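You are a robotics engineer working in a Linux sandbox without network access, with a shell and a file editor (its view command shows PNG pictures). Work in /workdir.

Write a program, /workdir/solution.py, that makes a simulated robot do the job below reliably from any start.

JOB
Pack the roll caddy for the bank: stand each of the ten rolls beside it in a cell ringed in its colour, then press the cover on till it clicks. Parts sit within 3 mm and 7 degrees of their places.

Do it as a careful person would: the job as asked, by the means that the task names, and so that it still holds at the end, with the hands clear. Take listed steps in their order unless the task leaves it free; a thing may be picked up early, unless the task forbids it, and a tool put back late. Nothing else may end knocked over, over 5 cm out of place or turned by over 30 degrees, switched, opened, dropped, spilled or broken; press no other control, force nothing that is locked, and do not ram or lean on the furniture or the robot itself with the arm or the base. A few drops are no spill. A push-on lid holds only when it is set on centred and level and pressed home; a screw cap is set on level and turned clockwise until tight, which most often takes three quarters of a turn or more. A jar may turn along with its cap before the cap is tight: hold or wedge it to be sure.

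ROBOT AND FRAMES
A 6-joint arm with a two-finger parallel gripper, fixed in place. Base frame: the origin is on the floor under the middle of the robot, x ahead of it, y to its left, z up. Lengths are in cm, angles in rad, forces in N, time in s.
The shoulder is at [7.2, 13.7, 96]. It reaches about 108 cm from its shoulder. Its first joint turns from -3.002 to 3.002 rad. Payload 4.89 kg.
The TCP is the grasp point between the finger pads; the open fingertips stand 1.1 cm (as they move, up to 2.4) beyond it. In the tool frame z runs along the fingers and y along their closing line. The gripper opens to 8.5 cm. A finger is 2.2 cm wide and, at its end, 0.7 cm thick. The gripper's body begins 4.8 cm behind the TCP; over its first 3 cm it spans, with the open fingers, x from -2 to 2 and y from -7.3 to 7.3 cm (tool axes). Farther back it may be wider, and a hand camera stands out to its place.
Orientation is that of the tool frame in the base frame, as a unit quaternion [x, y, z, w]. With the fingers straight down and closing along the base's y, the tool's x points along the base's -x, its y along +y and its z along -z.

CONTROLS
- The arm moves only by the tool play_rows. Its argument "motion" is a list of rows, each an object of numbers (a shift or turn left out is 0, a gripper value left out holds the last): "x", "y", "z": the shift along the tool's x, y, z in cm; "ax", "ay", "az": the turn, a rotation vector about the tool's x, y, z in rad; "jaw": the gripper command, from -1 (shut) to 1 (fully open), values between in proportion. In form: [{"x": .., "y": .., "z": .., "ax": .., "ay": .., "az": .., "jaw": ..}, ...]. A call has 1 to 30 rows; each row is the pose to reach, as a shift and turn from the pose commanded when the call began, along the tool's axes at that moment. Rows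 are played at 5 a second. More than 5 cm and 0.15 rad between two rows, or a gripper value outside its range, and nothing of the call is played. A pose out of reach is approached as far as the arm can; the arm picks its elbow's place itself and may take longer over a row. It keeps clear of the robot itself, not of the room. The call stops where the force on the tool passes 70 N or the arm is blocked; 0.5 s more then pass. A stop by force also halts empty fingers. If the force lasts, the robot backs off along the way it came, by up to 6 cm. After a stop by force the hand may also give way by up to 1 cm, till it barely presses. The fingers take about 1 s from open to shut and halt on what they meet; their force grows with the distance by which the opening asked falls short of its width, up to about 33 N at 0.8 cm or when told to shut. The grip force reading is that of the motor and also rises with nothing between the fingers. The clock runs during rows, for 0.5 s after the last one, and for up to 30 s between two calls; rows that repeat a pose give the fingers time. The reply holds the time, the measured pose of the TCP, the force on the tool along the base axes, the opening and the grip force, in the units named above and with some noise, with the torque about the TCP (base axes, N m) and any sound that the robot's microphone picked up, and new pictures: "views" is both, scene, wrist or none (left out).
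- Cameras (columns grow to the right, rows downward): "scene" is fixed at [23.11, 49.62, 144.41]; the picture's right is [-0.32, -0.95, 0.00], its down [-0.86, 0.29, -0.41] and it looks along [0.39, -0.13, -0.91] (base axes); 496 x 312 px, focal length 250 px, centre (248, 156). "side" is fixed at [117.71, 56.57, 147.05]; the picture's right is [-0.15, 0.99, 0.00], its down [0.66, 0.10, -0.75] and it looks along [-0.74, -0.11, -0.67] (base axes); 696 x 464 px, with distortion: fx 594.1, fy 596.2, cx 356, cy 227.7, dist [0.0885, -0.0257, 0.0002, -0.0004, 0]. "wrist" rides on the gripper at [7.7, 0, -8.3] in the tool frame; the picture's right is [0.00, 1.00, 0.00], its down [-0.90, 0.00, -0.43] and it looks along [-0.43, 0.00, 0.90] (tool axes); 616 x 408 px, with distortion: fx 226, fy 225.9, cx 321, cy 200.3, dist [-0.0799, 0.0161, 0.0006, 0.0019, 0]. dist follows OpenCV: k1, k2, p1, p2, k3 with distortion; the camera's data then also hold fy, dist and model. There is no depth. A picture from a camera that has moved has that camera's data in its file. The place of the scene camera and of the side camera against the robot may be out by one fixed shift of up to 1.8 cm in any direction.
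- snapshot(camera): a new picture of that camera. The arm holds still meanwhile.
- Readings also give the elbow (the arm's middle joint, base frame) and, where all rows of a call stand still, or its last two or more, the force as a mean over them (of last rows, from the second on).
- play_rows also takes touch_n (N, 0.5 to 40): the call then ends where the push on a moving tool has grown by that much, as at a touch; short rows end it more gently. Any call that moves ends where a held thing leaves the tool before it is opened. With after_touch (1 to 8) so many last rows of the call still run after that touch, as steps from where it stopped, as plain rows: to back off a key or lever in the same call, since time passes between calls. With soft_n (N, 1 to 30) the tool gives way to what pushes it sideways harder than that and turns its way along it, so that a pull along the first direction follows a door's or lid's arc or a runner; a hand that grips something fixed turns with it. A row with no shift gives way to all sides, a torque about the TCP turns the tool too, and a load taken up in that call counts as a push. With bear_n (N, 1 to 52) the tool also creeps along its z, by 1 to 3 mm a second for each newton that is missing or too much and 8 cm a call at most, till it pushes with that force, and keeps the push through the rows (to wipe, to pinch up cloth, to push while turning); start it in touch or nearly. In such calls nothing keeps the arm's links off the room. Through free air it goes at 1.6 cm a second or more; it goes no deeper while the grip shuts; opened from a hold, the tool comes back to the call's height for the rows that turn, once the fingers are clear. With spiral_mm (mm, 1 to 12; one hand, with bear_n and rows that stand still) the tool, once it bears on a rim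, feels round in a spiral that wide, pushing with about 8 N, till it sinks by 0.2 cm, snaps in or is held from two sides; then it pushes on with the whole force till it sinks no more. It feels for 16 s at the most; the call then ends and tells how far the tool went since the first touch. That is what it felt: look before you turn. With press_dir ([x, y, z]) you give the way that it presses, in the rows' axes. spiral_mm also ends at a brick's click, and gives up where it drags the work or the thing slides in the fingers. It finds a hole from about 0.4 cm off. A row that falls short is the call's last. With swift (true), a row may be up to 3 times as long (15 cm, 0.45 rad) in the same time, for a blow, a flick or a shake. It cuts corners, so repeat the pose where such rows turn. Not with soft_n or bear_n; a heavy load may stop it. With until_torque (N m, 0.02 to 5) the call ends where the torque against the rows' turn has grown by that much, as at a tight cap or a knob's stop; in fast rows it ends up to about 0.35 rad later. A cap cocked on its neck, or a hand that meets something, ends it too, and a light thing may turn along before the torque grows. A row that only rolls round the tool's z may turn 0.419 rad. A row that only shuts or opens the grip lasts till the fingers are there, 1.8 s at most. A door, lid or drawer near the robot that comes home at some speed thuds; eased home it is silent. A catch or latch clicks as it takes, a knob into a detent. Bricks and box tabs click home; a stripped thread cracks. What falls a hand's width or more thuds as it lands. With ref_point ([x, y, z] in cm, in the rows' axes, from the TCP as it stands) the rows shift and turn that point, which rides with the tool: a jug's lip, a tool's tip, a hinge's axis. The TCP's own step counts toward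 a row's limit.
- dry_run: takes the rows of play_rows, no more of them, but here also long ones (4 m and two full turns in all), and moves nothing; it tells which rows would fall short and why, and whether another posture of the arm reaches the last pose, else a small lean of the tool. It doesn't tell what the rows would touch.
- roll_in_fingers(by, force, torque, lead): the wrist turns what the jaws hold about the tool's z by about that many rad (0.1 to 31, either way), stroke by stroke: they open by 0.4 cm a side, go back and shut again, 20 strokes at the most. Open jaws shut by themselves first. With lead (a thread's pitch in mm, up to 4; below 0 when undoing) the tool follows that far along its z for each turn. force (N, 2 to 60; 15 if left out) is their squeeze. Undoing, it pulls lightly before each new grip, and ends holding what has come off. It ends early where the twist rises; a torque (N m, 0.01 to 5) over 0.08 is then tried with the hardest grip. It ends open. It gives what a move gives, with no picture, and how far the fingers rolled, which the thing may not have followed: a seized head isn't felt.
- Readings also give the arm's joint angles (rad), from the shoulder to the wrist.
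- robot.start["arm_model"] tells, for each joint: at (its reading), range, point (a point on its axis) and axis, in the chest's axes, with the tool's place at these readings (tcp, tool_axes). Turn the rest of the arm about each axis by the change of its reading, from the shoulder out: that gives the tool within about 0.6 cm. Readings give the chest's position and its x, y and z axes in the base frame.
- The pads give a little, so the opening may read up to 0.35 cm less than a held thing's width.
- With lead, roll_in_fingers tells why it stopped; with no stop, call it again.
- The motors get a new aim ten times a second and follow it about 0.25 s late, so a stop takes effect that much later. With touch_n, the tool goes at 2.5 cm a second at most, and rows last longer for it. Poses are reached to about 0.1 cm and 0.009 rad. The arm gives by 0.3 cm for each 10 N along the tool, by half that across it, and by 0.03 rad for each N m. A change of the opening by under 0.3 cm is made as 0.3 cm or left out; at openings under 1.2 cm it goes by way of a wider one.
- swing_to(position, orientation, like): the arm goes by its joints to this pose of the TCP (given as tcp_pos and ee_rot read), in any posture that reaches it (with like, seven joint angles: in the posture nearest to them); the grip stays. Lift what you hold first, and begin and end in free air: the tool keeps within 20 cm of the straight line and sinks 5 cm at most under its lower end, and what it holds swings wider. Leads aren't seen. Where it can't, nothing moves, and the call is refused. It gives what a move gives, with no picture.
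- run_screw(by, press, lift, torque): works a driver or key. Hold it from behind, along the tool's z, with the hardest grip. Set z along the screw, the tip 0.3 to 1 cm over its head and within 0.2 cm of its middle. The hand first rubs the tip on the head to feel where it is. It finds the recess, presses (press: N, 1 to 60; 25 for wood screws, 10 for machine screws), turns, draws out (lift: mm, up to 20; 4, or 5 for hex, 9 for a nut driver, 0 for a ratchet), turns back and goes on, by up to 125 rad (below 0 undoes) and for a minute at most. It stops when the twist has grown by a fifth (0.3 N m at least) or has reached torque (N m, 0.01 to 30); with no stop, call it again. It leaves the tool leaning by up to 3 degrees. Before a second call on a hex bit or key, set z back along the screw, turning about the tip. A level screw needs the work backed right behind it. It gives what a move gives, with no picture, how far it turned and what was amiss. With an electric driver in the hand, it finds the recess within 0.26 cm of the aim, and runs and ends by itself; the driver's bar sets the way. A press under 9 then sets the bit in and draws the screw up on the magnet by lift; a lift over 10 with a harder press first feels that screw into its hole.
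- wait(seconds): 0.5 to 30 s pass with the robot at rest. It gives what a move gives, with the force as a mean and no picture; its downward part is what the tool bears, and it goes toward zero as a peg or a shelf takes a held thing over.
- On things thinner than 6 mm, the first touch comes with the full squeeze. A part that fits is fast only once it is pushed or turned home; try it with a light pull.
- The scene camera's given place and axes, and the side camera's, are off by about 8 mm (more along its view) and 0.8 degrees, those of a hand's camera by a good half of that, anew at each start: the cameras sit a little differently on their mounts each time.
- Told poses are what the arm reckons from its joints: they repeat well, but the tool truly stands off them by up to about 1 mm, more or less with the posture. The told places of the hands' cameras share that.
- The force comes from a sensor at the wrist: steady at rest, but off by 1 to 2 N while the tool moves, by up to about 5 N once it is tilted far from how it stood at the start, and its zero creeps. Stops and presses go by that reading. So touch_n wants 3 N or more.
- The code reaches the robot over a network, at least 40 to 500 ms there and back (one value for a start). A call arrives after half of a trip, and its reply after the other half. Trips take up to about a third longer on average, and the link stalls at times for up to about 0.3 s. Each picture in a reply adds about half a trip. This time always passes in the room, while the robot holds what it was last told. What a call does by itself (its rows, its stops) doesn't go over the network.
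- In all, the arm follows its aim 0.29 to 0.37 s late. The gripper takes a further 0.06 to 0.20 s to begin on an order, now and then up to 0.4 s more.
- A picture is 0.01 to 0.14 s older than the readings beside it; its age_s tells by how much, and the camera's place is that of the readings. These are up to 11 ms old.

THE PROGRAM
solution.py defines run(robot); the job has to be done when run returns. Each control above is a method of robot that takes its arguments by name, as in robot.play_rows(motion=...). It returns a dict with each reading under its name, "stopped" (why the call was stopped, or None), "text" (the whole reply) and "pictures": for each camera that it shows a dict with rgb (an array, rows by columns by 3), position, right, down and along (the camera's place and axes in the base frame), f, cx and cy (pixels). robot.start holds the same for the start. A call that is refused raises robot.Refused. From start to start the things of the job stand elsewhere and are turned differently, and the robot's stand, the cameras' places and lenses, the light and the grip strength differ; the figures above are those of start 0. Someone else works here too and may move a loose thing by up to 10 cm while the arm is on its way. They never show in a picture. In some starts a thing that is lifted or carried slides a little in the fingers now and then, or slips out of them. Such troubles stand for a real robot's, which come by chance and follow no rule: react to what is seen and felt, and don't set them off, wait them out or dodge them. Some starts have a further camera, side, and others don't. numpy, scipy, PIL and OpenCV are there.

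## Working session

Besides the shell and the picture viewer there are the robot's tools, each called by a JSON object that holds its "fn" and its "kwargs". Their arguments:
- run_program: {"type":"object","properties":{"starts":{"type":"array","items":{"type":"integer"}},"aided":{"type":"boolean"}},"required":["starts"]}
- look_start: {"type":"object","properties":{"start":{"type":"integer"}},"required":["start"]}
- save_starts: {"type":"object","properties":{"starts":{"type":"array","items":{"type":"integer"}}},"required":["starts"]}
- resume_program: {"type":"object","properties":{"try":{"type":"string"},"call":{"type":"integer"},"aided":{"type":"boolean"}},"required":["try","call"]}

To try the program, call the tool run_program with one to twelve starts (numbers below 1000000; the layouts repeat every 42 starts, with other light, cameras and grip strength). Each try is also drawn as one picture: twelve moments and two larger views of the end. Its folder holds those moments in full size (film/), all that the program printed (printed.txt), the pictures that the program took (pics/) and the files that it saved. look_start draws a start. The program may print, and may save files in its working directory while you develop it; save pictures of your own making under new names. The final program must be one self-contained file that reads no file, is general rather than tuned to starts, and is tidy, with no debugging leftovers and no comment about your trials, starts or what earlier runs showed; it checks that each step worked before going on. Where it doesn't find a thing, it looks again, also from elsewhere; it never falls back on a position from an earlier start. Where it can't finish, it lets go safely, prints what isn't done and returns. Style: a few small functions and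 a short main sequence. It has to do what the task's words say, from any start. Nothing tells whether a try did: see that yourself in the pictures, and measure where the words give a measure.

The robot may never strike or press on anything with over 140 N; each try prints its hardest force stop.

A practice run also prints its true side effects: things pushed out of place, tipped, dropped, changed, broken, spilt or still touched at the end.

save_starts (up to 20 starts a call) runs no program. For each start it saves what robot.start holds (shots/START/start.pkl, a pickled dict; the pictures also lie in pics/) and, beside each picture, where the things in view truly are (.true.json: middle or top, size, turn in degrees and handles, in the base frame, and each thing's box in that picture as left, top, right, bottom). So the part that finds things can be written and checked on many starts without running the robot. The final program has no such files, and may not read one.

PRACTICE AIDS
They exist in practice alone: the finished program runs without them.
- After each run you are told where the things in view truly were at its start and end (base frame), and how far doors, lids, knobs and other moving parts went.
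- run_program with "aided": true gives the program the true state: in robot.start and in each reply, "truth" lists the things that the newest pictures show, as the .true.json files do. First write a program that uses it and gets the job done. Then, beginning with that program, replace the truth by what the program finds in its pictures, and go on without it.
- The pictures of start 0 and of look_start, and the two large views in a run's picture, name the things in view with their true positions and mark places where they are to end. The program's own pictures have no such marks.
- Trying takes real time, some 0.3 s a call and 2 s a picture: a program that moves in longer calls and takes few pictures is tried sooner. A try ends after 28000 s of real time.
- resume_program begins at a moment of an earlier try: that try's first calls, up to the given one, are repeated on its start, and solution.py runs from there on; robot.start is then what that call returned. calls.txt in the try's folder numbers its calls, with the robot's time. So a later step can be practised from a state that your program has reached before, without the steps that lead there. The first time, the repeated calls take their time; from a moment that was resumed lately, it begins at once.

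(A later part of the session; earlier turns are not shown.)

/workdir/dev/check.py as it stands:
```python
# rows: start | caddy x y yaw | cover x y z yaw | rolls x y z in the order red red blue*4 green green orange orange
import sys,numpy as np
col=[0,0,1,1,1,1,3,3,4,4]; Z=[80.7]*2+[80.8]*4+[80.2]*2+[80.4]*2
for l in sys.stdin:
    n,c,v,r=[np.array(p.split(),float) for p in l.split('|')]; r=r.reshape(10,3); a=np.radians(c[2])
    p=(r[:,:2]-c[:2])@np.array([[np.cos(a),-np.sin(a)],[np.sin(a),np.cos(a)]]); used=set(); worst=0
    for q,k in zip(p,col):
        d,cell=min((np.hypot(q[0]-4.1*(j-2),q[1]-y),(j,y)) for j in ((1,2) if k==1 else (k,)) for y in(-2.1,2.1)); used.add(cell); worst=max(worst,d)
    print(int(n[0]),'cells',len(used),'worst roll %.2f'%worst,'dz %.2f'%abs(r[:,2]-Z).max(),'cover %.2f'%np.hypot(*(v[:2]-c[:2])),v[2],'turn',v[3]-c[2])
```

View /tmp/v.png

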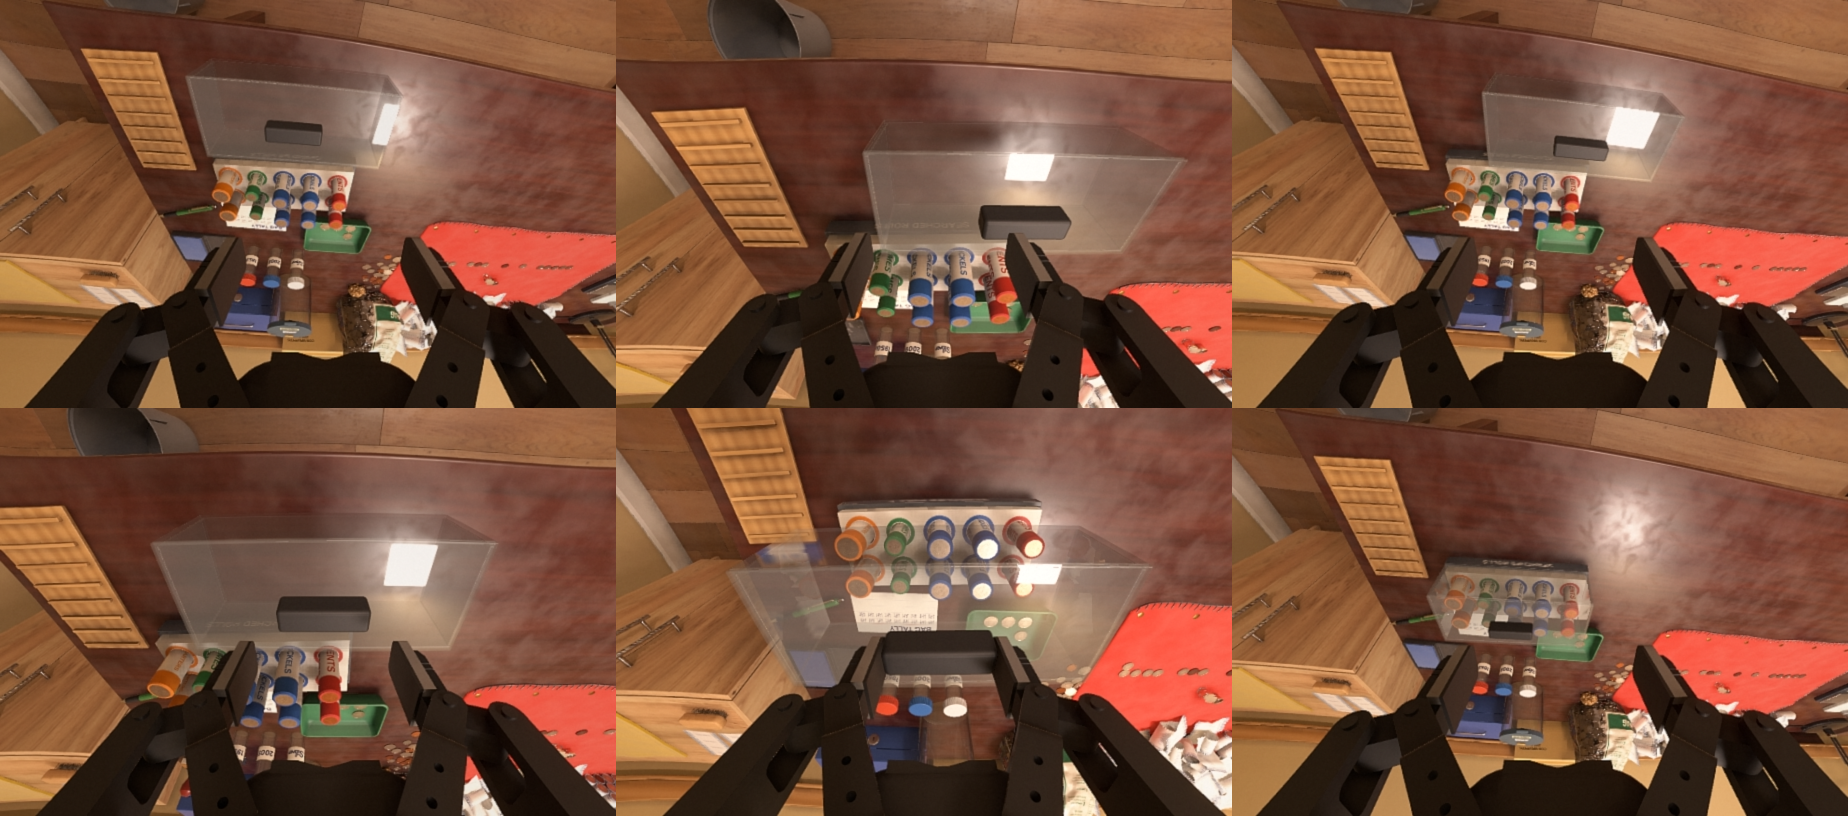

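{"fn": "run_program", "kwargs": {"starts": [1013,1014,1015,1016,1017,1018,1019,1020,1021,1022,1023,1024]}}

```text
start 1013: the program ran to its end; ended at 667 s after 259 calls; force stops 0; side effects: none; picture: runs/021_start1013/film.png
truly, at the start (base frame, cm): roll caddy middle [61.0, 61.6, 77.8], turned -44.0 degrees; red coin roll middle [39.7, 68.5, 79.9], turned 8.0 degrees; red coin roll middle [40.4, 57.2, 79.9], turned 71.0 degrees; blue coin roll middle [75.4, 47.3, 77.5], turned -133.0 degrees; blue coin roll middle [72.4, 44.1, 77.5], turned -133.0 degrees; blue coin roll middle [69.4, 40.9, 77.5], turned -133.0 degrees; blue coin roll middle [66.3, 37.7, 77.5], turned -133.0 degrees; green coin roll middle [44.2, 75.2, 79.4], turned -78.0 degrees; green coin roll middle [53.6, 74.5, 79.4], turned -86.0 degrees; orange coin roll middle [36.8, 63.2, 79.6], turned -141.0 degrees; orange coin roll middle [48.7, 78.0, 79.6], turned 7.0 degrees; caddy cover middle [53.0, 49.2, 80.6], turned -49.0 degrees
truly, at the end (base frame, cm): roll caddy middle [61.0, 61.6, 77.8], turned -44.0 degrees; red coin roll middle [56.6, 68.8, 80.7], turned 3.0 degrees; red coin roll middle [53.7, 65.8, 80.7], turned 78.0 degrees; blue coin roll middle [56.5, 62.9, 80.8], turned -34.0 degrees; blue coin roll middle [59.5, 65.9, 80.8], turned 96.0 degrees; blue coin roll middle [59.5, 60.0, 80.8], turned 16.0 degrees; blue coin roll middle [62.5, 63.1, 80.8], turned 146.0 degrees; green coin roll middle [65.5, 60.3, 80.2], turned -92.0 degrees; green coin roll middle [62.6, 57.2, 80.2], turned -100.0 degrees; orange coin roll middle [68.4, 57.4, 80.4], turned -105.0 degrees; orange coin roll middle [65.5, 54.3, 80.4], turned -57.0 degrees; caddy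 cover middle [61.0, 61.6, 82.8], turned -44.0 degrees; nickel middle [61.5, 77.1, 76.5], turned -45.0 degrees; nickel middle [63.4, 75.2, 76.5], turned 5.0 degrees; nickel middle [63.5, 79.1, 76.5], turned 105.0 degrees; coin tray middle [64.7, 76.0, 77.3], turned -45.0 degrees
The caddy is packed and its cover has clicked on.

start 1014: the program ran to its end; ended at 606 s after 251 calls; force stops 0; side effects: none; picture: runs/021_start1014/film.png
truly, at the start (base frame, cm): roll caddy middle [59.2, 49.5, 77.8], turned -45.0 degrees; red coin roll middle [28.8, 70.1, 79.9], turned 72.0 degrees; red coin roll middle [42.3, 55.3, 79.9], turned -163.0 degrees; blue coin roll middle [71.3, 32.7, 77.5], turned -132.0 degrees; blue coin roll middle [68.4, 29.4, 77.5], turned -132.0 degrees; blue coin roll middle [65.4, 26.2, 77.5], turned -132.0 degrees; blue coin roll middle [62.4, 22.9, 77.5], turned -132.0 degrees; green coin roll middle [36.0, 68.2, 79.4], turned 36.0 degrees; green coin roll middle [43.9, 61.2, 79.4], turned 79.0 degrees; orange coin roll middle [37.2, 60.5, 79.6], turned -128.0 degrees; orange coin roll middle [48.1, 66.3, 79.6], turned 103.0 degrees; caddy cover middle [50.1, 38.6, 80.6], turned -46.0 degrees; nickel middle [58.0, 66.5, 76.5], turned -45.0 degrees; nickel middle [59.9, 64.6, 76.5], turned 5.0 degrees
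truly, at the end (base frame, cm): roll caddy middle [59.2, 49.5, 77.8], turned -45.0 degrees; red coin roll middle [54.9, 56.9, 80.7], turned 54.0 degrees; red coin roll middle [52.0, 53.8, 80.7], turned -178.0 degrees; blue coin roll middle [57.7, 53.9, 80.8], turned 75.0 degrees; blue coin roll middle [60.6, 51.0, 80.8], turned 144.0 degrees; blue coin roll middle [54.9, 50.9, 80.8], turned -35.0 degrees; blue coin roll middle [57.6, 48.0, 80.8], turned 14.0 degrees; green coin roll middle [63.7, 48.1, 80.2], turned 11.0 degrees; green coin roll middle [60.7, 45.2, 80.2], turned 53.0 degrees; orange coin roll middle [66.5, 45.3, 80.4], turned -93.0 degrees; orange coin roll middle [63.5, 42.2, 80.4], turned 44.0 degrees; caddy cover middle [59.2, 49.5, 82.8], turned -45.0 degrees; nickel middle [58.0, 66.5, 76.5], turned -45.0 degrees; nickel middle [59.9, 64.6, 76.5], turned 5.0 degrees; nickel middle [60.0, 68.4, 76.5], turned 105.0 degrees; coin tray middle [61.2, 65.4, 77.3], turned -45.0 degrees
Looking again: the red roll slipped out of the fingers.
The caddy is packed and its cover has clicked on.

start 1015: the program ran to its end; ended at 524 s after 238 calls; force stops 0; side effects: none; picture: runs/021_start1015/film.png
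truly, at the start (base frame, cm): roll caddy middle [55.3, 52.4, 77.8], turned -46.0 degrees; red coin roll middle [29.4, 63.2, 79.9], turned 140.0 degrees; red coin roll middle [40.5, 61.1, 79.9], turned 2.0 degrees; blue coin roll middle [65.6, 37.4, 77.5], turned -135.0 degrees; blue coin roll middle [62.5, 34.3, 77.5], turned -135.0 degrees; blue coin roll middle [59.4, 31.2, 77.5], turned -135.0 degrees; blue coin roll middle [56.3, 28.0, 77.5], turned -135.0 degrees; green coin roll middle [30.1, 51.9, 79.4], turned 153.0 degrees; green coin roll middle [47.7, 65.0, 79.4], turned -92.0 degrees; orange coin roll middle [35.1, 55.3, 79.6], turned 66.0 degrees; orange coin roll middle [42.6, 72.0, 79.6], turned 0.0 degrees; caddy cover middle [44.5, 44.7, 80.6], turned -46.0 degrees; roll rest middle [60.9, 32.7, 76.4], turned -45.0 degrees; nickel middle [58.3, 66.2, 76.5], turned 55.0 degrees; nickel middle [56.4, 68.1, 76.5], turned 5.0 degrees; index card middle [68.2, 55.5, 76.0], turned -45.0 degrees
truly, at the end (base frame, cm): roll caddy middle [55.3, 52.4, 77.8], turned -46.0 degrees; red coin roll middle [48.1, 56.8, 80.7], turned 124.0 degrees; red coin roll middle [51.2, 59.8, 80.7], turned -3.0 degrees; blue coin roll middle [53.8, 51.0, 80.8], turned 14.0 degrees; blue coin roll middle [53.9, 56.9, 80.8], turned 73.0 degrees; blue coin roll middle [51.0, 53.9, 80.8], turned -36.0 degrees; blue coin roll middle [56.7, 53.9, 80.8], turned 144.0 degrees; green coin roll middle [56.8, 48.0, 80.2], turned 137.0 degrees; green coin roll middle [59.7, 51.0, 80.2], turned -107.0 degrees; orange coin roll middle [62.7, 48.0, 80.4], turned -30.0 degrees; orange coin roll middle [59.6, 45.1, 80.4], turned -55.0 degrees; caddy cover middle [55.3, 52.4, 82.8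], turned -46.0 degrees; nickel middle [54.4, 70.0, 76.5], turned -45.0 degrees; nickel middle [56.4, 68.1, 76.5], turned 5.0 degrees; nickel middle [56.4, 72.0, 76.5], turned 105.0 degrees; coin tray middle [57.6, 68.9, 77.3], turned -45.0 degrees
The caddy is packed and its cover has clicked on.

start 1016: the program ran to its end; ended at 565 s after 237 calls; force stops 0; side effects: none; picture: runs/021_start1016/film.png
truly, at the start (base frame, cm): roll caddy middle [58.7, 62.4, 77.8], turned 133.0 degrees; red coin roll middle [41.8, 75.4, 79.9], turned -44.0 degrees; red coin roll middle [45.3, 69.4, 79.9], turned -108.0 degrees; blue coin roll middle [75.0, 50.2, 77.5], turned -141.0 degrees; blue coin roll middle [71.6, 47.4, 77.5], turned -141.0 degrees; blue coin roll middle [68.2, 44.6, 77.5], turned -141.0 degrees; blue coin roll middle [64.8, 41.8, 77.5], turned -141.0 degrees; green coin roll middle [32.2, 82.3, 79.4], turned 92.0 degrees; green coin roll middle [48.0, 78.2, 79.4], turned -70.0 degrees; orange coin roll middle [35.4, 72.1, 79.6], turned 67.0 degrees; orange coin roll middle [42.6, 84.7, 79.6], turned -179.0 degrees; caddy cover middle [47.3, 55.0, 80.6], turned -50.0 degrees
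truly, at the end (base frame, cm): roll caddy middle [58.7, 62.4, 77.8], turned 133.0 degrees; red coin roll middle [62.9, 55.1, 80.7], turned -71.0 degrees; red coin roll middle [65.9, 57.9, 80.7], turned -124.0 degrees; blue coin roll middle [63.0, 60.9, 80.8], turned 134.0 degrees; blue coin roll middle [57.2, 61.1, 80.8], turned -36.0 degrees; blue coin roll middle [60.2, 64.0, 80.8], turned 74.0 degrees; blue coin roll middle [60.0, 58.0, 80.8], turned 13.0 degrees; green coin roll middle [57.4, 66.9, 80.2], turned 76.0 degrees; green coin roll middle [54.4, 64.0, 80.2], turned -76.0 degrees; orange coin roll middle [51.5, 66.9, 80.4], turned 100.0 degrees; orange coin roll middle [54.6, 69.8, 80.4], turned 124.0 degrees; caddy cover middle [58.7, 62.4, 82.8], turned -47.0 degrees; nickel middle [58.0, 80.6, 76.5], turned -45.0 degrees; nickel middle [59.9, 78.7, 76.5], turned 5.0 degrees; coin tray middle [61.2, 79.5, 77.3], turned -45.0 degrees; nickel middle [60.0, 82.6, 76.5], turned 105.0 degrees
The caddy is packed and its cover has clicked on.

start 1017: the program ran to its end; ended at 676 s after 281 calls; force stops 0; side effects: none; picture: runs/021_start1017/film.png
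truly, at the start (base frame, cm): roll caddy middle [69.4, 61.0, 77.8], turned -45.0 degrees; red coin roll middle [51.0, 82.6, 79.9], turned 46.0 degrees; red coin roll middle [55.1, 71.2, 79.9], turned 70.0 degrees; blue coin roll middle [84.2, 43.7, 77.5], turned -137.0 degrees; blue coin roll middle [81.0, 40.7, 77.5], turned -137.0 degrees; blue coin roll middle [77.7, 37.8, 77.5], turned -137.0 degrees; blue coin roll middle [74.5, 34.8, 77.5], turned -137.0 degrees; green coin roll middle [41.9, 73.1, 79.4], turned -96.0 degrees; green coin roll middle [59.4, 74.0, 79.4], turned 94.0 degrees; orange coin roll middle [48.4, 69.4, 79.6], turned 141.0 degrees; orange coin roll middle [54.4, 77.8, 79.6], turned 105.0 degrees; caddy cover middle [60.1, 50.6, 80.6], turned 130.0 degrees
truly, at the end (base frame, cm): roll caddy middle [69.4, 60.9, 77.8], turned -45.0 degrees; red coin roll middle [65.1, 68.3, 80.7], turned 40.0 degrees; red coin roll middle [62.1, 65.3, 80.7], turned 65.0 degrees; blue coin roll middle [65.1, 62.4, 80.8], turned -35.0 degrees; blue coin roll middle [71.0, 62.5, 80.8], turned 55.0 degrees; blue coin roll middle [68.0, 65.3, 80.8], turned 95.0 degrees; blue coin roll middle [67.9, 59.4, 80.8], turned 15.0 degrees; green coin roll middle [70.9, 56.5, 80.2], turned -112.0 degrees; green coin roll middle [73.8, 59.5, 80.2], turned 79.0 degrees; orange coin roll middle [73.8, 53.6, 80.4], turned 86.0 degrees; orange coin roll middle [76.7, 56.6, 80.4], turned 136.0 degrees; caddy cover middle [69.4, 60.9, 82.8], turned 135.0 degrees; nickel middle [68.6, 77.1, 76.5], turned -45.0 degrees; nickel middle [70.5, 75.2, 76.5], turned 5.0 degrees; nickel middle [70.6, 79.1, 76.5], turned 105.0 degrees; coin tray middle [71.8, 76.0, 77.3],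 turned -45.0 degrees
The caddy is packed and its cover has clicked on.

start 1018: the program ran to its end; ended at 609 s after 238 calls; force stops 0; side effects: none; picture: runs/021_start1018/film.png
truly, at the start (base frame, cm): roll caddy middle [51.8, 57.4, 77.8], turned -45.0 degrees; red coin roll middle [30.3, 66.7, 79.9], turned -29.0 degrees; red coin roll middle [35.0, 65.4, 79.9], turned -13.0 degrees; blue coin roll middle [64.8, 43.4, 77.5], turned -140.0 degrees; blue coin roll middle [61.4, 40.5, 77.5], turned -140.0 degrees; blue coin roll middle [58.1, 37.7, 77.5], turned -140.0 degrees; blue coin roll middle [54.7, 34.8, 77.5], turned -140.0 degrees; green coin roll middle [27.4, 57.9, 79.4], turned -142.0 degrees; green coin roll middle [40.1, 73.4, 79.4], turned -104.0 degrees; orange coin roll middle [31.5, 61.0, 79.6], turned -44.0 degrees; orange coin roll middle [31.9, 73.7, 79.6], turned -153.0 degrees; caddy cover middle [41.8, 48.0, 80.6], turned -34.0 degrees
truly, at the end (base frame, cm): roll caddy middle [51.9, 57.3, 77.8], turned -45.0 degrees; red coin roll middle [44.7, 61.7, 80.7], turned -45.0 degrees; red coin roll middle [47.6, 64.6, 80.7], turned 1.0 degrees; blue coin roll middle [50.6, 61.6, 80.8], turned -46.0 degrees; blue coin roll middle [47.6, 58.7, 80.8], turned -35.0 degrees; blue coin roll middle [53.4, 58.8, 80.8], turned 14.0 degrees; blue coin roll middle [50.4, 55.8, 80.8], turned 14.0 degrees; green coin roll middle [56.3, 55.8, 80.2], turned -167.0 degrees; green coin roll middle [53.3, 52.9, 80.2], turned -130.0 degrees; orange coin roll middle [56.2, 49.9, 80.4], turned -110.0 degrees; orange coin roll middle [59.2, 52.8, 80.4], turned 152.0 degrees; caddy cover middle [51.9, 57.3, 82.8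], turned -45.0 degrees; nickel middle [50.9, 73.5, 76.5], turned -45.0 degrees; nickel middle [52.8, 71.6, 76.5], turned 5.0 degrees; nickel middle [52.9, 75.5, 76.5], turned 105.0 degrees; coin tray middle [54.1, 72.5, 77.3], turned -45.0 degrees
The caddy is packed and its cover has clicked on.

start 1019: the program ran to its end; ended at 602 s after 237 calls; force stops 0; side effects: none; picture: runs/021_start1019/film.png
truly, at the start (base frame, cm): roll caddy middle [55.3, 75.1, 77.8], turned -45.0 degrees; red coin roll middle [31.6, 82.7, 79.9], turned -79.0 degrees; red coin roll middle [36.8, 84.6, 79.9], turned -10.0 degrees; blue coin roll middle [67.9, 59.3, 77.5], turned -144.0 degrees; blue coin roll middle [64.4, 56.7, 77.5], turned -144.0 degrees; blue coin roll middle [60.8, 54.1, 77.5], turned -144.0 degrees; blue coin roll middle [57.3, 51.5, 77.5], turned -144.0 degrees; green coin roll middle [26.3, 84.2, 79.4], turned 21.0 degrees; green coin roll middle [44.6, 84.5, 79.4], turned -125.0 degrees; orange coin roll middle [36.3, 76.8, 79.6], turned 30.0 degrees; orange coin roll middle [44.5, 91.2, 79.6], turned -133.0 degrees; caddy cover middle [44.4, 64.1, 80.6], turned -44.0 degrees; roll rest middle [62.6, 55.4, 76.4], turned -54.0 degrees
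truly, at the end (base frame, cm): roll caddy middle [55.3, 75.1, 77.8], turned -45.0 degrees; red coin roll middle [51.0, 82.5, 80.7], turned -85.0 degrees; red coin roll middle [48.0, 79.5, 80.7], turned -15.0 degrees; blue coin roll middle [56.8, 76.6, 80.8], turned 15.0 degrees; blue coin roll middle [53.9, 79.6, 80.8], turned 45.0 degrees; blue coin roll middle [53.8, 73.5, 80.8], turned 125.0 degrees; blue coin roll middle [50.9, 76.5, 80.8], turned 75.0 degrees; green coin roll middle [56.7, 70.7, 80.2], turned 26.0 degrees; green coin roll middle [59.8, 73.7, 80.2], turned -141.0 degrees; orange coin roll middle [59.7, 67.8, 80.4], turned -15.0 degrees; orange coin roll middle [62.5, 70.8, 80.4], turned -88.0 degrees; caddy cover middle [55.3, 75.1, 82.8], turned -45.0 degrees; nickel middle [54.4, 91.2, 76.5], turned -45.0 degrees; nickel middle [56.4, 89.3, 76.5], turned 5.0 degrees; nickel middle [58.3, 87.4, 76.5], turned 55.0 degrees; coin tray middle [57.6, 90.2, 77.3], turned -45.0 degrees
The caddy is packed and its cover has clicked on.

start 1020: the program ran to its end; ended at 542 s after 238 calls; force stops 0; side effects: none; picture: runs/021_start1020/film.png
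truly, at the start (base frame, cm): roll caddy middle [56.1, 57.8, 77.8], turned 139.0 degrees; red coin roll middle [33.1, 74.5, 79.9], turned -114.0 degrees; red coin roll middle [39.6, 72.5, 79.9], turned -4.0 degrees; blue coin roll middle [68.6, 43.6, 77.5], turned -138.0 degrees; blue coin roll middle [65.3, 40.6, 77.5], turned -138.0 degrees; blue coin roll middle [62.1, 37.7, 77.5], turned -138.0 degrees; blue coin roll middle [58.8, 34.8, 77.5], turned -138.0 degrees; green coin roll middle [24.5, 67.7, 79.4], turned -137.0 degrees; green coin roll middle [44.2, 70.4, 79.4], turned 36.0 degrees; orange coin roll middle [31.8, 60.5, 79.6], turned 71.0 degrees; orange coin roll middle [37.2, 65.5, 79.6], turned -24.0 degrees; caddy cover middle [45.8, 48.6, 80.6], turned -45.0 degrees; roll rest middle [63.7, 39.2, 76.4], turned -48.0 degrees
truly, at the end (base frame, cm): roll caddy middle [56.1, 57.8, 77.8], turned 139.0 degrees; red coin roll middle [63.7, 53.9, 80.7], turned -146.0 degrees; red coin roll middle [60.9, 50.8, 80.7], turned -36.0 degrees; blue coin roll middle [60.6, 56.6, 80.8], turned 148.0 degrees; blue coin roll middle [54.7, 56.2, 80.8], turned -31.0 degrees; blue coin roll middle [57.8, 53.5, 80.8], turned 19.0 degrees; blue coin roll middle [57.4, 59.4, 80.8], turned 78.0 degrees; green coin roll middle [54.4, 62.2, 80.2], turned -159.0 degrees; green coin roll middle [51.7, 58.9, 80.2], turned 44.0 degrees; orange coin roll middle [51.4, 64.9, 80.4], turned 20.0 degrees; orange coin roll middle [48.5, 61.7, 80.4], turned -76.0 degrees; caddy cover middle [56.1, 57.8, 82.8], turned -41.0 degrees; nickel middle [54.4, 77.1, 76.5], turned -45.0 degrees; nickel middle [56.3, 75.2, 76.5], turned 5.0 degrees; coin tray middle [57.6, 76.0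, 77.3], turned -45.0 degrees; nickel middle [58.2, 73.3, 76.5], turned 55.0 degrees
The caddy is packed and its cover has clicked on.

start 1021: the program ran to its end; ended at 661 s after 261 calls; force stops 0; side effects: none; picture: runs/021_start1021/film.png
truly, at the start (base frame, cm): roll caddy middle [62.6, 66.7, 77.8], turned -44.0 degrees; red coin roll middle [55.0, 80.9, 79.9], turned -72.0 degrees; red coin roll middle [44.8, 70.3, 79.9], turned -134.0 degrees; blue coin roll middle [73.9, 50.8, 77.5], turned -127.0 degrees; blue coin roll middle [71.3, 47.2, 77.5], turned -127.0 degrees; blue coin roll middle [68.6, 43.7, 77.5], turned -127.0 degrees; blue coin roll middle [66.0, 40.2, 77.5], turned -127.0 degrees; green coin roll middle [44.7, 86.1, 79.4], turned 18.0 degrees; green coin roll middle [44.7, 75.3, 79.4], turned 135.0 degrees; orange coin roll middle [32.2, 74.8, 79.6], turned 32.0 degrees; orange coin roll middle [37.2, 88.9, 79.6], turned 47.0 degrees; caddy cover middle [53.4, 58.6, 80.6], turned -41.0 degrees
truly, at the end (base frame, cm): roll caddy middle [62.6, 66.7, 77.8], turned -44.0 degrees; red coin roll middle [58.2, 73.9, 80.7], turned -76.0 degrees; red coin roll middle [55.4, 70.9, 80.7], turned -179.0 degrees; blue coin roll middle [61.1, 71.0, 80.8], turned 47.0 degrees; blue coin roll middle [58.2, 68.0, 80.8], turned 46.0 degrees; blue coin roll middle [61.1, 65.2, 80.8], turned 16.0 degrees; blue coin roll middle [64.1, 68.2, 80.8], turned 16.0 degrees; green coin roll middle [64.1, 62.3, 80.2], turned -6.0 degrees; green coin roll middle [67.1, 65.3, 80.2], turned 122.0 degrees; orange coin roll middle [70.0, 62.5, 80.4], turned 57.0 degrees; orange coin roll middle [67.1, 59.4, 80.4], turned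 -27.0 degrees; caddy cover middle [62.6, 66.7, 82.8], turned -44.0 degrees; nickel middle [61.5, 84.2, 76.5], turned -45.0 degrees; nickel middle [63.4, 82.3, 76.5], turned 5.0 degrees; coin tray middle [64.7, 83.1, 77.3], turned -45.0 degrees; nickel middle [63.5, 86.2, 76.5], turned 105.0 degrees
The caddy is packed and its cover has clicked on.

start 1022: the program ran to its end; ended at 638 s after 239 calls; force stops 0; side effects: none; picture: runs/021_start1022/film.png
truly, at the start (base frame, cm): roll caddy middle [54.9, 59.3, 77.8], turned -43.0 degrees; red coin roll middle [28.1, 78.8, 79.9], turned 50.0 degrees; red coin roll middle [38.8, 65.1, 79.9], turned 13.0 degrees; blue coin roll middle [67.6, 44.1, 77.5], turned -137.0 degrees; blue coin roll middle [64.4, 41.1, 77.5], turned -137.0 degrees; blue coin roll middle [61.1, 38.1, 77.5], turned -137.0 degrees; blue coin roll middle [57.9, 35.1, 77.5], turned -137.0 degrees; green coin roll middle [24.2, 73.8, 79.4], turned 73.0 degrees; green coin roll middle [41.6, 70.1, 79.4], turned -77.0 degrees; orange coin roll middle [40.0, 81.4, 79.6], turned 159.0 degrees; orange coin roll middle [32.1, 72.6, 79.6], turned -100.0 degrees; caddy cover middle [46.7, 48.5, 80.6], turned -47.0 degrees
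truly, at the end (base frame, cm): roll caddy middle [54.9, 59.3, 77.8], turned -43.0 degrees; red coin roll middle [50.3, 66.4, 80.7], turned 37.0 degrees; red coin roll middle [47.6, 63.3, 80.7], turned 9.0 degrees; blue coin roll middle [53.5, 57.8, 80.8], turned 16.0 degrees; blue coin roll middle [53.3, 63.6, 80.8], turned 77.0 degrees; blue coin roll middle [56.4, 60.8, 80.8], turned 146.0 degrees; blue coin roll middle [50.5, 60.6, 80.8], turned -34.0 degrees; green coin roll middle [56.5, 55.0, 80.2], turned 40.0 degrees; green coin roll middle [59.4, 57.9, 80.2], turned -91.0 degrees; orange coin roll middle [62.4, 55.2, 80.4], turned -174.0 degrees; orange coin roll middle [59.6, 52.2, 80.4], turned -164.0 degrees; caddy cover middle [54.9, 59.3, 82.8], turned -43.0 degrees; nickel middle [54.4, 77.1, 76.5], turned -45.0 degrees; nickel middle [56.3, 75.2, 76.5], turned 5.0 degrees; coin tray middle [57.6, 76.0, 77.3], turned -45.0 degrees; nickel middle [56.4, 79.1, 76.5], turned 105.0 degrees
The caddy is packed and its cover has clicked on.

start 1023: the program ran to its end; ended at 673 s after 278 calls; force stops 0; side effects: none; picture: runs/021_start1023/film.png
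truly, at the start (base frame, cm): roll caddy middle [65.9, 64.5, 77.8], turned -45.0 degrees; red coin roll middle [39.6, 71.9, 79.9], turned -160.0 degrees; red coin roll middle [50.9, 76.1, 79.9], turned -31.0 degrees; blue coin roll middle [80.4, 53.6, 77.5], turned -137.0 degrees; blue coin roll middle [77.1, 50.6, 77.5], turned -137.0 degrees; blue coin roll middle [73.9, 47.6, 77.5], turned -137.0 degrees; blue coin roll middle [70.6, 44.6, 77.5], turned -137.0 degrees; green coin roll middle [43.7, 74.3, 79.4], turned 41.0 degrees; green coin roll middle [56.7, 77.7, 79.4], turned -92.0 degrees; orange coin roll middle [40.6, 66.4, 79.6], turned 114.0 degrees; orange coin roll middle [48.2, 66.7, 79.6], turned 21.0 degrees; caddy cover middle [56.7, 55.3, 80.6], turned -45.0 degrees
truly, at the end (base frame, cm): roll caddy middle [65.9, 64.5, 77.8], turned -45.0 degrees; red coin roll middle [58.6, 68.9, 80.7], turned -176.0 degrees; red coin roll middle [61.6, 71.8, 80.7], turned -36.0 degrees; blue coin roll middle [67.5, 66.0, 80.8], turned 55.0 degrees; blue coin roll middle [61.5, 66.0, 80.8], turned -35.0 degrees; blue coin roll middle [64.5, 68.8, 80.8], turned 85.0 degrees; blue coin roll middle [64.4, 63.0, 80.8], turned 15.0 degrees; green coin roll middle [70.3, 63.1, 80.2], turned 25.0 degrees; green coin roll middle [67.4, 60.1, 80.2], turned -107.0 degrees; orange coin roll middle [70.3, 57.2, 80.4], turned 59.0 degrees; orange coin roll middle [73.3, 60.2, 80.4], turned -5.0 degrees; caddy cover middle [65.9, 64.5, 82.8], turned -45.0 degrees; nickel middle [65.1, 80.6, 76.5], turned -45.0 degrees; nickel middle [67.0, 78.7, 76.5], turned 5.0 degrees; nickel middle [67.0, 82.6, 76.5], turned 105.0 degrees; coin tray middle [68.2, 79.5, 77.3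], turned -45.0 degrees
The caddy is packed and its cover has clicked on.

start 1024: the program ran to its end; ended at 545 s after 236 calls; force stops 0; side effects: none; picture: runs/021_start1024/film.png
truly, at the start (base frame, cm): roll caddy middle [58.6, 64.6, 77.8], turned -46.0 degrees; red coin roll middle [35.1, 71.1, 79.9], turned -118.0 degrees; red coin roll middle [42.2, 72.1, 79.9], turned 3.0 degrees; blue coin roll middle [73.8, 50.2, 77.5], turned -148.0 degrees; blue coin roll middle [70.0, 47.8, 77.5], turned -148.0 degrees; blue coin roll middle [66.3, 45.5, 77.5], turned -148.0 degrees; blue coin roll middle [62.6, 43.1, 77.5], turned -148.0 degrees; green coin roll middle [30.1, 74.6, 79.4], turned -168.0 degrees; green coin roll middle [47.5, 78.0, 79.4], turned 121.0 degrees; orange coin roll middle [37.1, 66.2, 79.6], turned -36.0 degrees; orange coin roll middle [44.4, 82.8, 79.6], turned -99.0 degrees; caddy cover middle [46.7, 55.8, 80.6], turned -43.0 degrees
truly, at the end (base frame, cm): roll caddy middle [58.6, 64.6, 77.8], turned -46.0 degrees; red coin roll middle [51.4, 69.0, 80.7], turned -133.0 degrees; red coin roll middle [54.4, 71.9, 80.7], turned -2.0 degrees; blue coin roll middle [54.1, 66.1, 80.8], turned -46.0 degrees; blue coin roll middle [57.1, 63.2, 80.8], turned 15.0 degrees; blue coin roll middle [57.2, 69.1, 80.8], turned 44.0 degrees; blue coin roll middle [60.1, 66.1, 80.8], turned 15.0 degrees; green coin roll middle [63.0, 63.2, 80.2], turned 137.0 degrees; green coin roll middle [60.0, 60.2, 80.2], turned 105.0 degrees; orange coin roll middle [65.9, 60.2, 80.4], turned -141.0 degrees; orange coin roll middle [62.9, 57.2, 80.4], turned -174.0 degrees; caddy cover middle [58.6, 64.6, 82.8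], turned -46.0 degrees; nickel middle [58.0, 80.6, 76.5], turned -45.0 degrees; nickel middle [59.9, 78.7, 76.5], turned 5.0 degrees; nickel middle [60.0, 82.6, 76.5], turned 105.0 degrees; coin tray middle [61.2, 79.5, 77.3], turned -45.0 degrees
The caddy is packed and its cover has clicked on.
```

```bash
cd /workdir && python dev/check.py <<'E'
1013|61.0 61.6 -44|61.0 61.6 82.8 -44|56.6 68.8 80.7 53.7 65.8 80.7 56.5 62.9 80.8 59.5 65.9 80.8 59.5 60.0 80.8 62.5 63.1 80.8 65.5 60.3 80.2 62.6 57.2 80.2 68.4 57.4 80.4 65.5 54.3 80.4
1014|59.2 49.5 -45|59.2 49.5 82.8 -45|54.9 56.9 80.7 52.0 53.8 80.7 57.7 53.9 80.8 60.6 51.0 80.8 54.9 50.9 80.8 57.6 48.0 80.8 63.7 48.1 80.2 60.7 45.2 80.2 66.5 45.3 80.4 63.5 42.2 80.4
1015|55.3 52.4 -46|55.3 52.4 82.8 -46|48.1 56.8 80.7 51.2 59.8 80.7 53.8 51.0 80.8 53.9 56.9 80.8 51.0 53.9 80.8 56.7 53.9 80.8 56.8 48.0 80.2 59.7 51.0 80.2 62.7 48.0 80.4 59.6 45.1 80.4
1016|58.7 62.4 133|58.7 62.4 82.8 -47|62.9 55.1 80.7 65.9 57.9 80.7 63.0 60.9 80.8 57.2 61.1 80.8 60.2 64.0 80.8 60.0 58.0 80.8 57.4 66.9 80.2 54.4 64.0 80.2 51.5 66.9 80.4 54.6 69.8 80.4
1017|69.4 60.9 -45|69.4 60.9 82.8 135|65.1 68.3 80.7 62.1 65.3 80.7 65.1 62.4 80.8 71.0 62.5 80.8 68.0 65.3 80.8 67.9 59.4 80.8 70.9 56.5 80.2 73.8 59.5 80.2 73.8 53.6 80.4 76.7 56.6 80.4
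1018|51.9 57.3 -45|51.9 57.3 82.8 -45|44.7 61.7 80.7 47.6 64.6 80.7 50.6 61.6 80.8 47.6 58.7 80.8 53.4 58.8 80.8 50.4 55.8 80.8 56.3 55.8 80.2 53.3 52.9 80.2 56.2 49.9 80.4 59.2 52.8 80.4
1019|55.3 75.1 -45|55.3 75.1 82.8 -45|51.0 82.5 80.7 48.0 79.5 80.7 56.8 76.6 80.8 53.9 79.6 80.8 53.8 73.5 80.8 50.9 76.5 80.8 56.7 70.7 80.2 59.8 73.7 80.2 59.7 67.8 80.4 62.5 70.8 80.4
1020|56.1 57.8 139|56.1 57.8 82.8 -41|63.7 53.9 80.7 60.9 50.8 80.7 60.6 56.6 80.8 54.7 56.2 80.8 57.8 53.5 80.8 57.4 59.4 80.8 54.4 62.2 80.2 51.7 58.9 80.2 51.4 64.9 80.4 48.5 61.7 80.4
1021|62.6 66.7 -44|62.6 66.7 82.8 -44|58.2 73.9 80.7 55.4 70.9 80.7 61.1 71.0 80.8 58.2 68.0 80.8 61.1 65.2 80.8 64.1 68.2 80.8 64.1 62.3 80.2 67.1 65.3 80.2 70.0 62.5 80.4 67.1 59.4 80.4
1022|54.9 59.3 -43|54.9 59.3 82.8 -43|50.3 66.4 80.7 47.6 63.3 80.7 53.5 57.8 80.8 53.3 63.6 80.8 56.4 60.8 80.8 50.5 60.6 80.8 56.5 55.0 80.2 59.4 57.9 80.2 62.4 55.2 80.4 59.6 52.2 80.4
1023|65.9 64.5 -45|65.9 64.5 82.8 -45|58.6 68.9 80.7 61.6 71.8 80.7 67.5 66.0 80.8 61.5 66.0 80.8 64.5 68.8 80.8 64.4 63.0 80.8 70.3 63.1 80.2 67.4 60.1 80.2 70.3 57.2 80.4 73.3 60.2 80.4
1024|58.6 64.6 -46|58.6 64.6 82.8 -46|51.4 69.0 80.7 54.4 71.9 80.7 54.1 66.1 80.8 57.1 63.2 80.8 57.2 69.1 80.8 60.1 66.1 80.8 63.0 63.2 80.2 60.0 60.2 80.2 65.9 60.2 80.4 62.9 57.2 80.4
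E
```

```text
1013 cells 10 worst roll 0.12 dz 0.00 cover 0.00 82.8 turn 0.0
1014 cells 10 worst roll 0.12 dz 0.00 cover 0.00 82.8 turn 0.0
1015 cells 10 worst roll 0.20 dz 0.00 cover 0.00 82.8 turn 0.0
1016 cells 10 worst roll 0.19 dz 0.00 cover 0.00 82.8 turn -180.0
1017 cells 10 worst roll 0.16 dz 0.00 cover 0.00 82.8 turn 180.0
1018 cells 10 worst roll 0.19 dz 0.00 cover 0.00 82.8 turn 0.0
1019 cells 10 worst roll 0.12 dz 0.00 cover 0.00 82.8 turn 0.0
1020 cells 10 worst roll 0.18 dz 0.00 cover 0.00 82.8 turn -180.0
1021 cells 10 worst roll 0.16 dz 0.00 cover 0.00 82.8 turn 0.0
1022 cells 10 worst roll 0.16 dz 0.00 cover 0.00 82.8 turn 0.0
1023 cells 10 worst roll 0.12 dz 0.00 cover 0.00 82.8 turn 0.0
1024 cells 10 worst roll 0.14 dz 0.00 cover 0.00 82.8 turn 0.0
```

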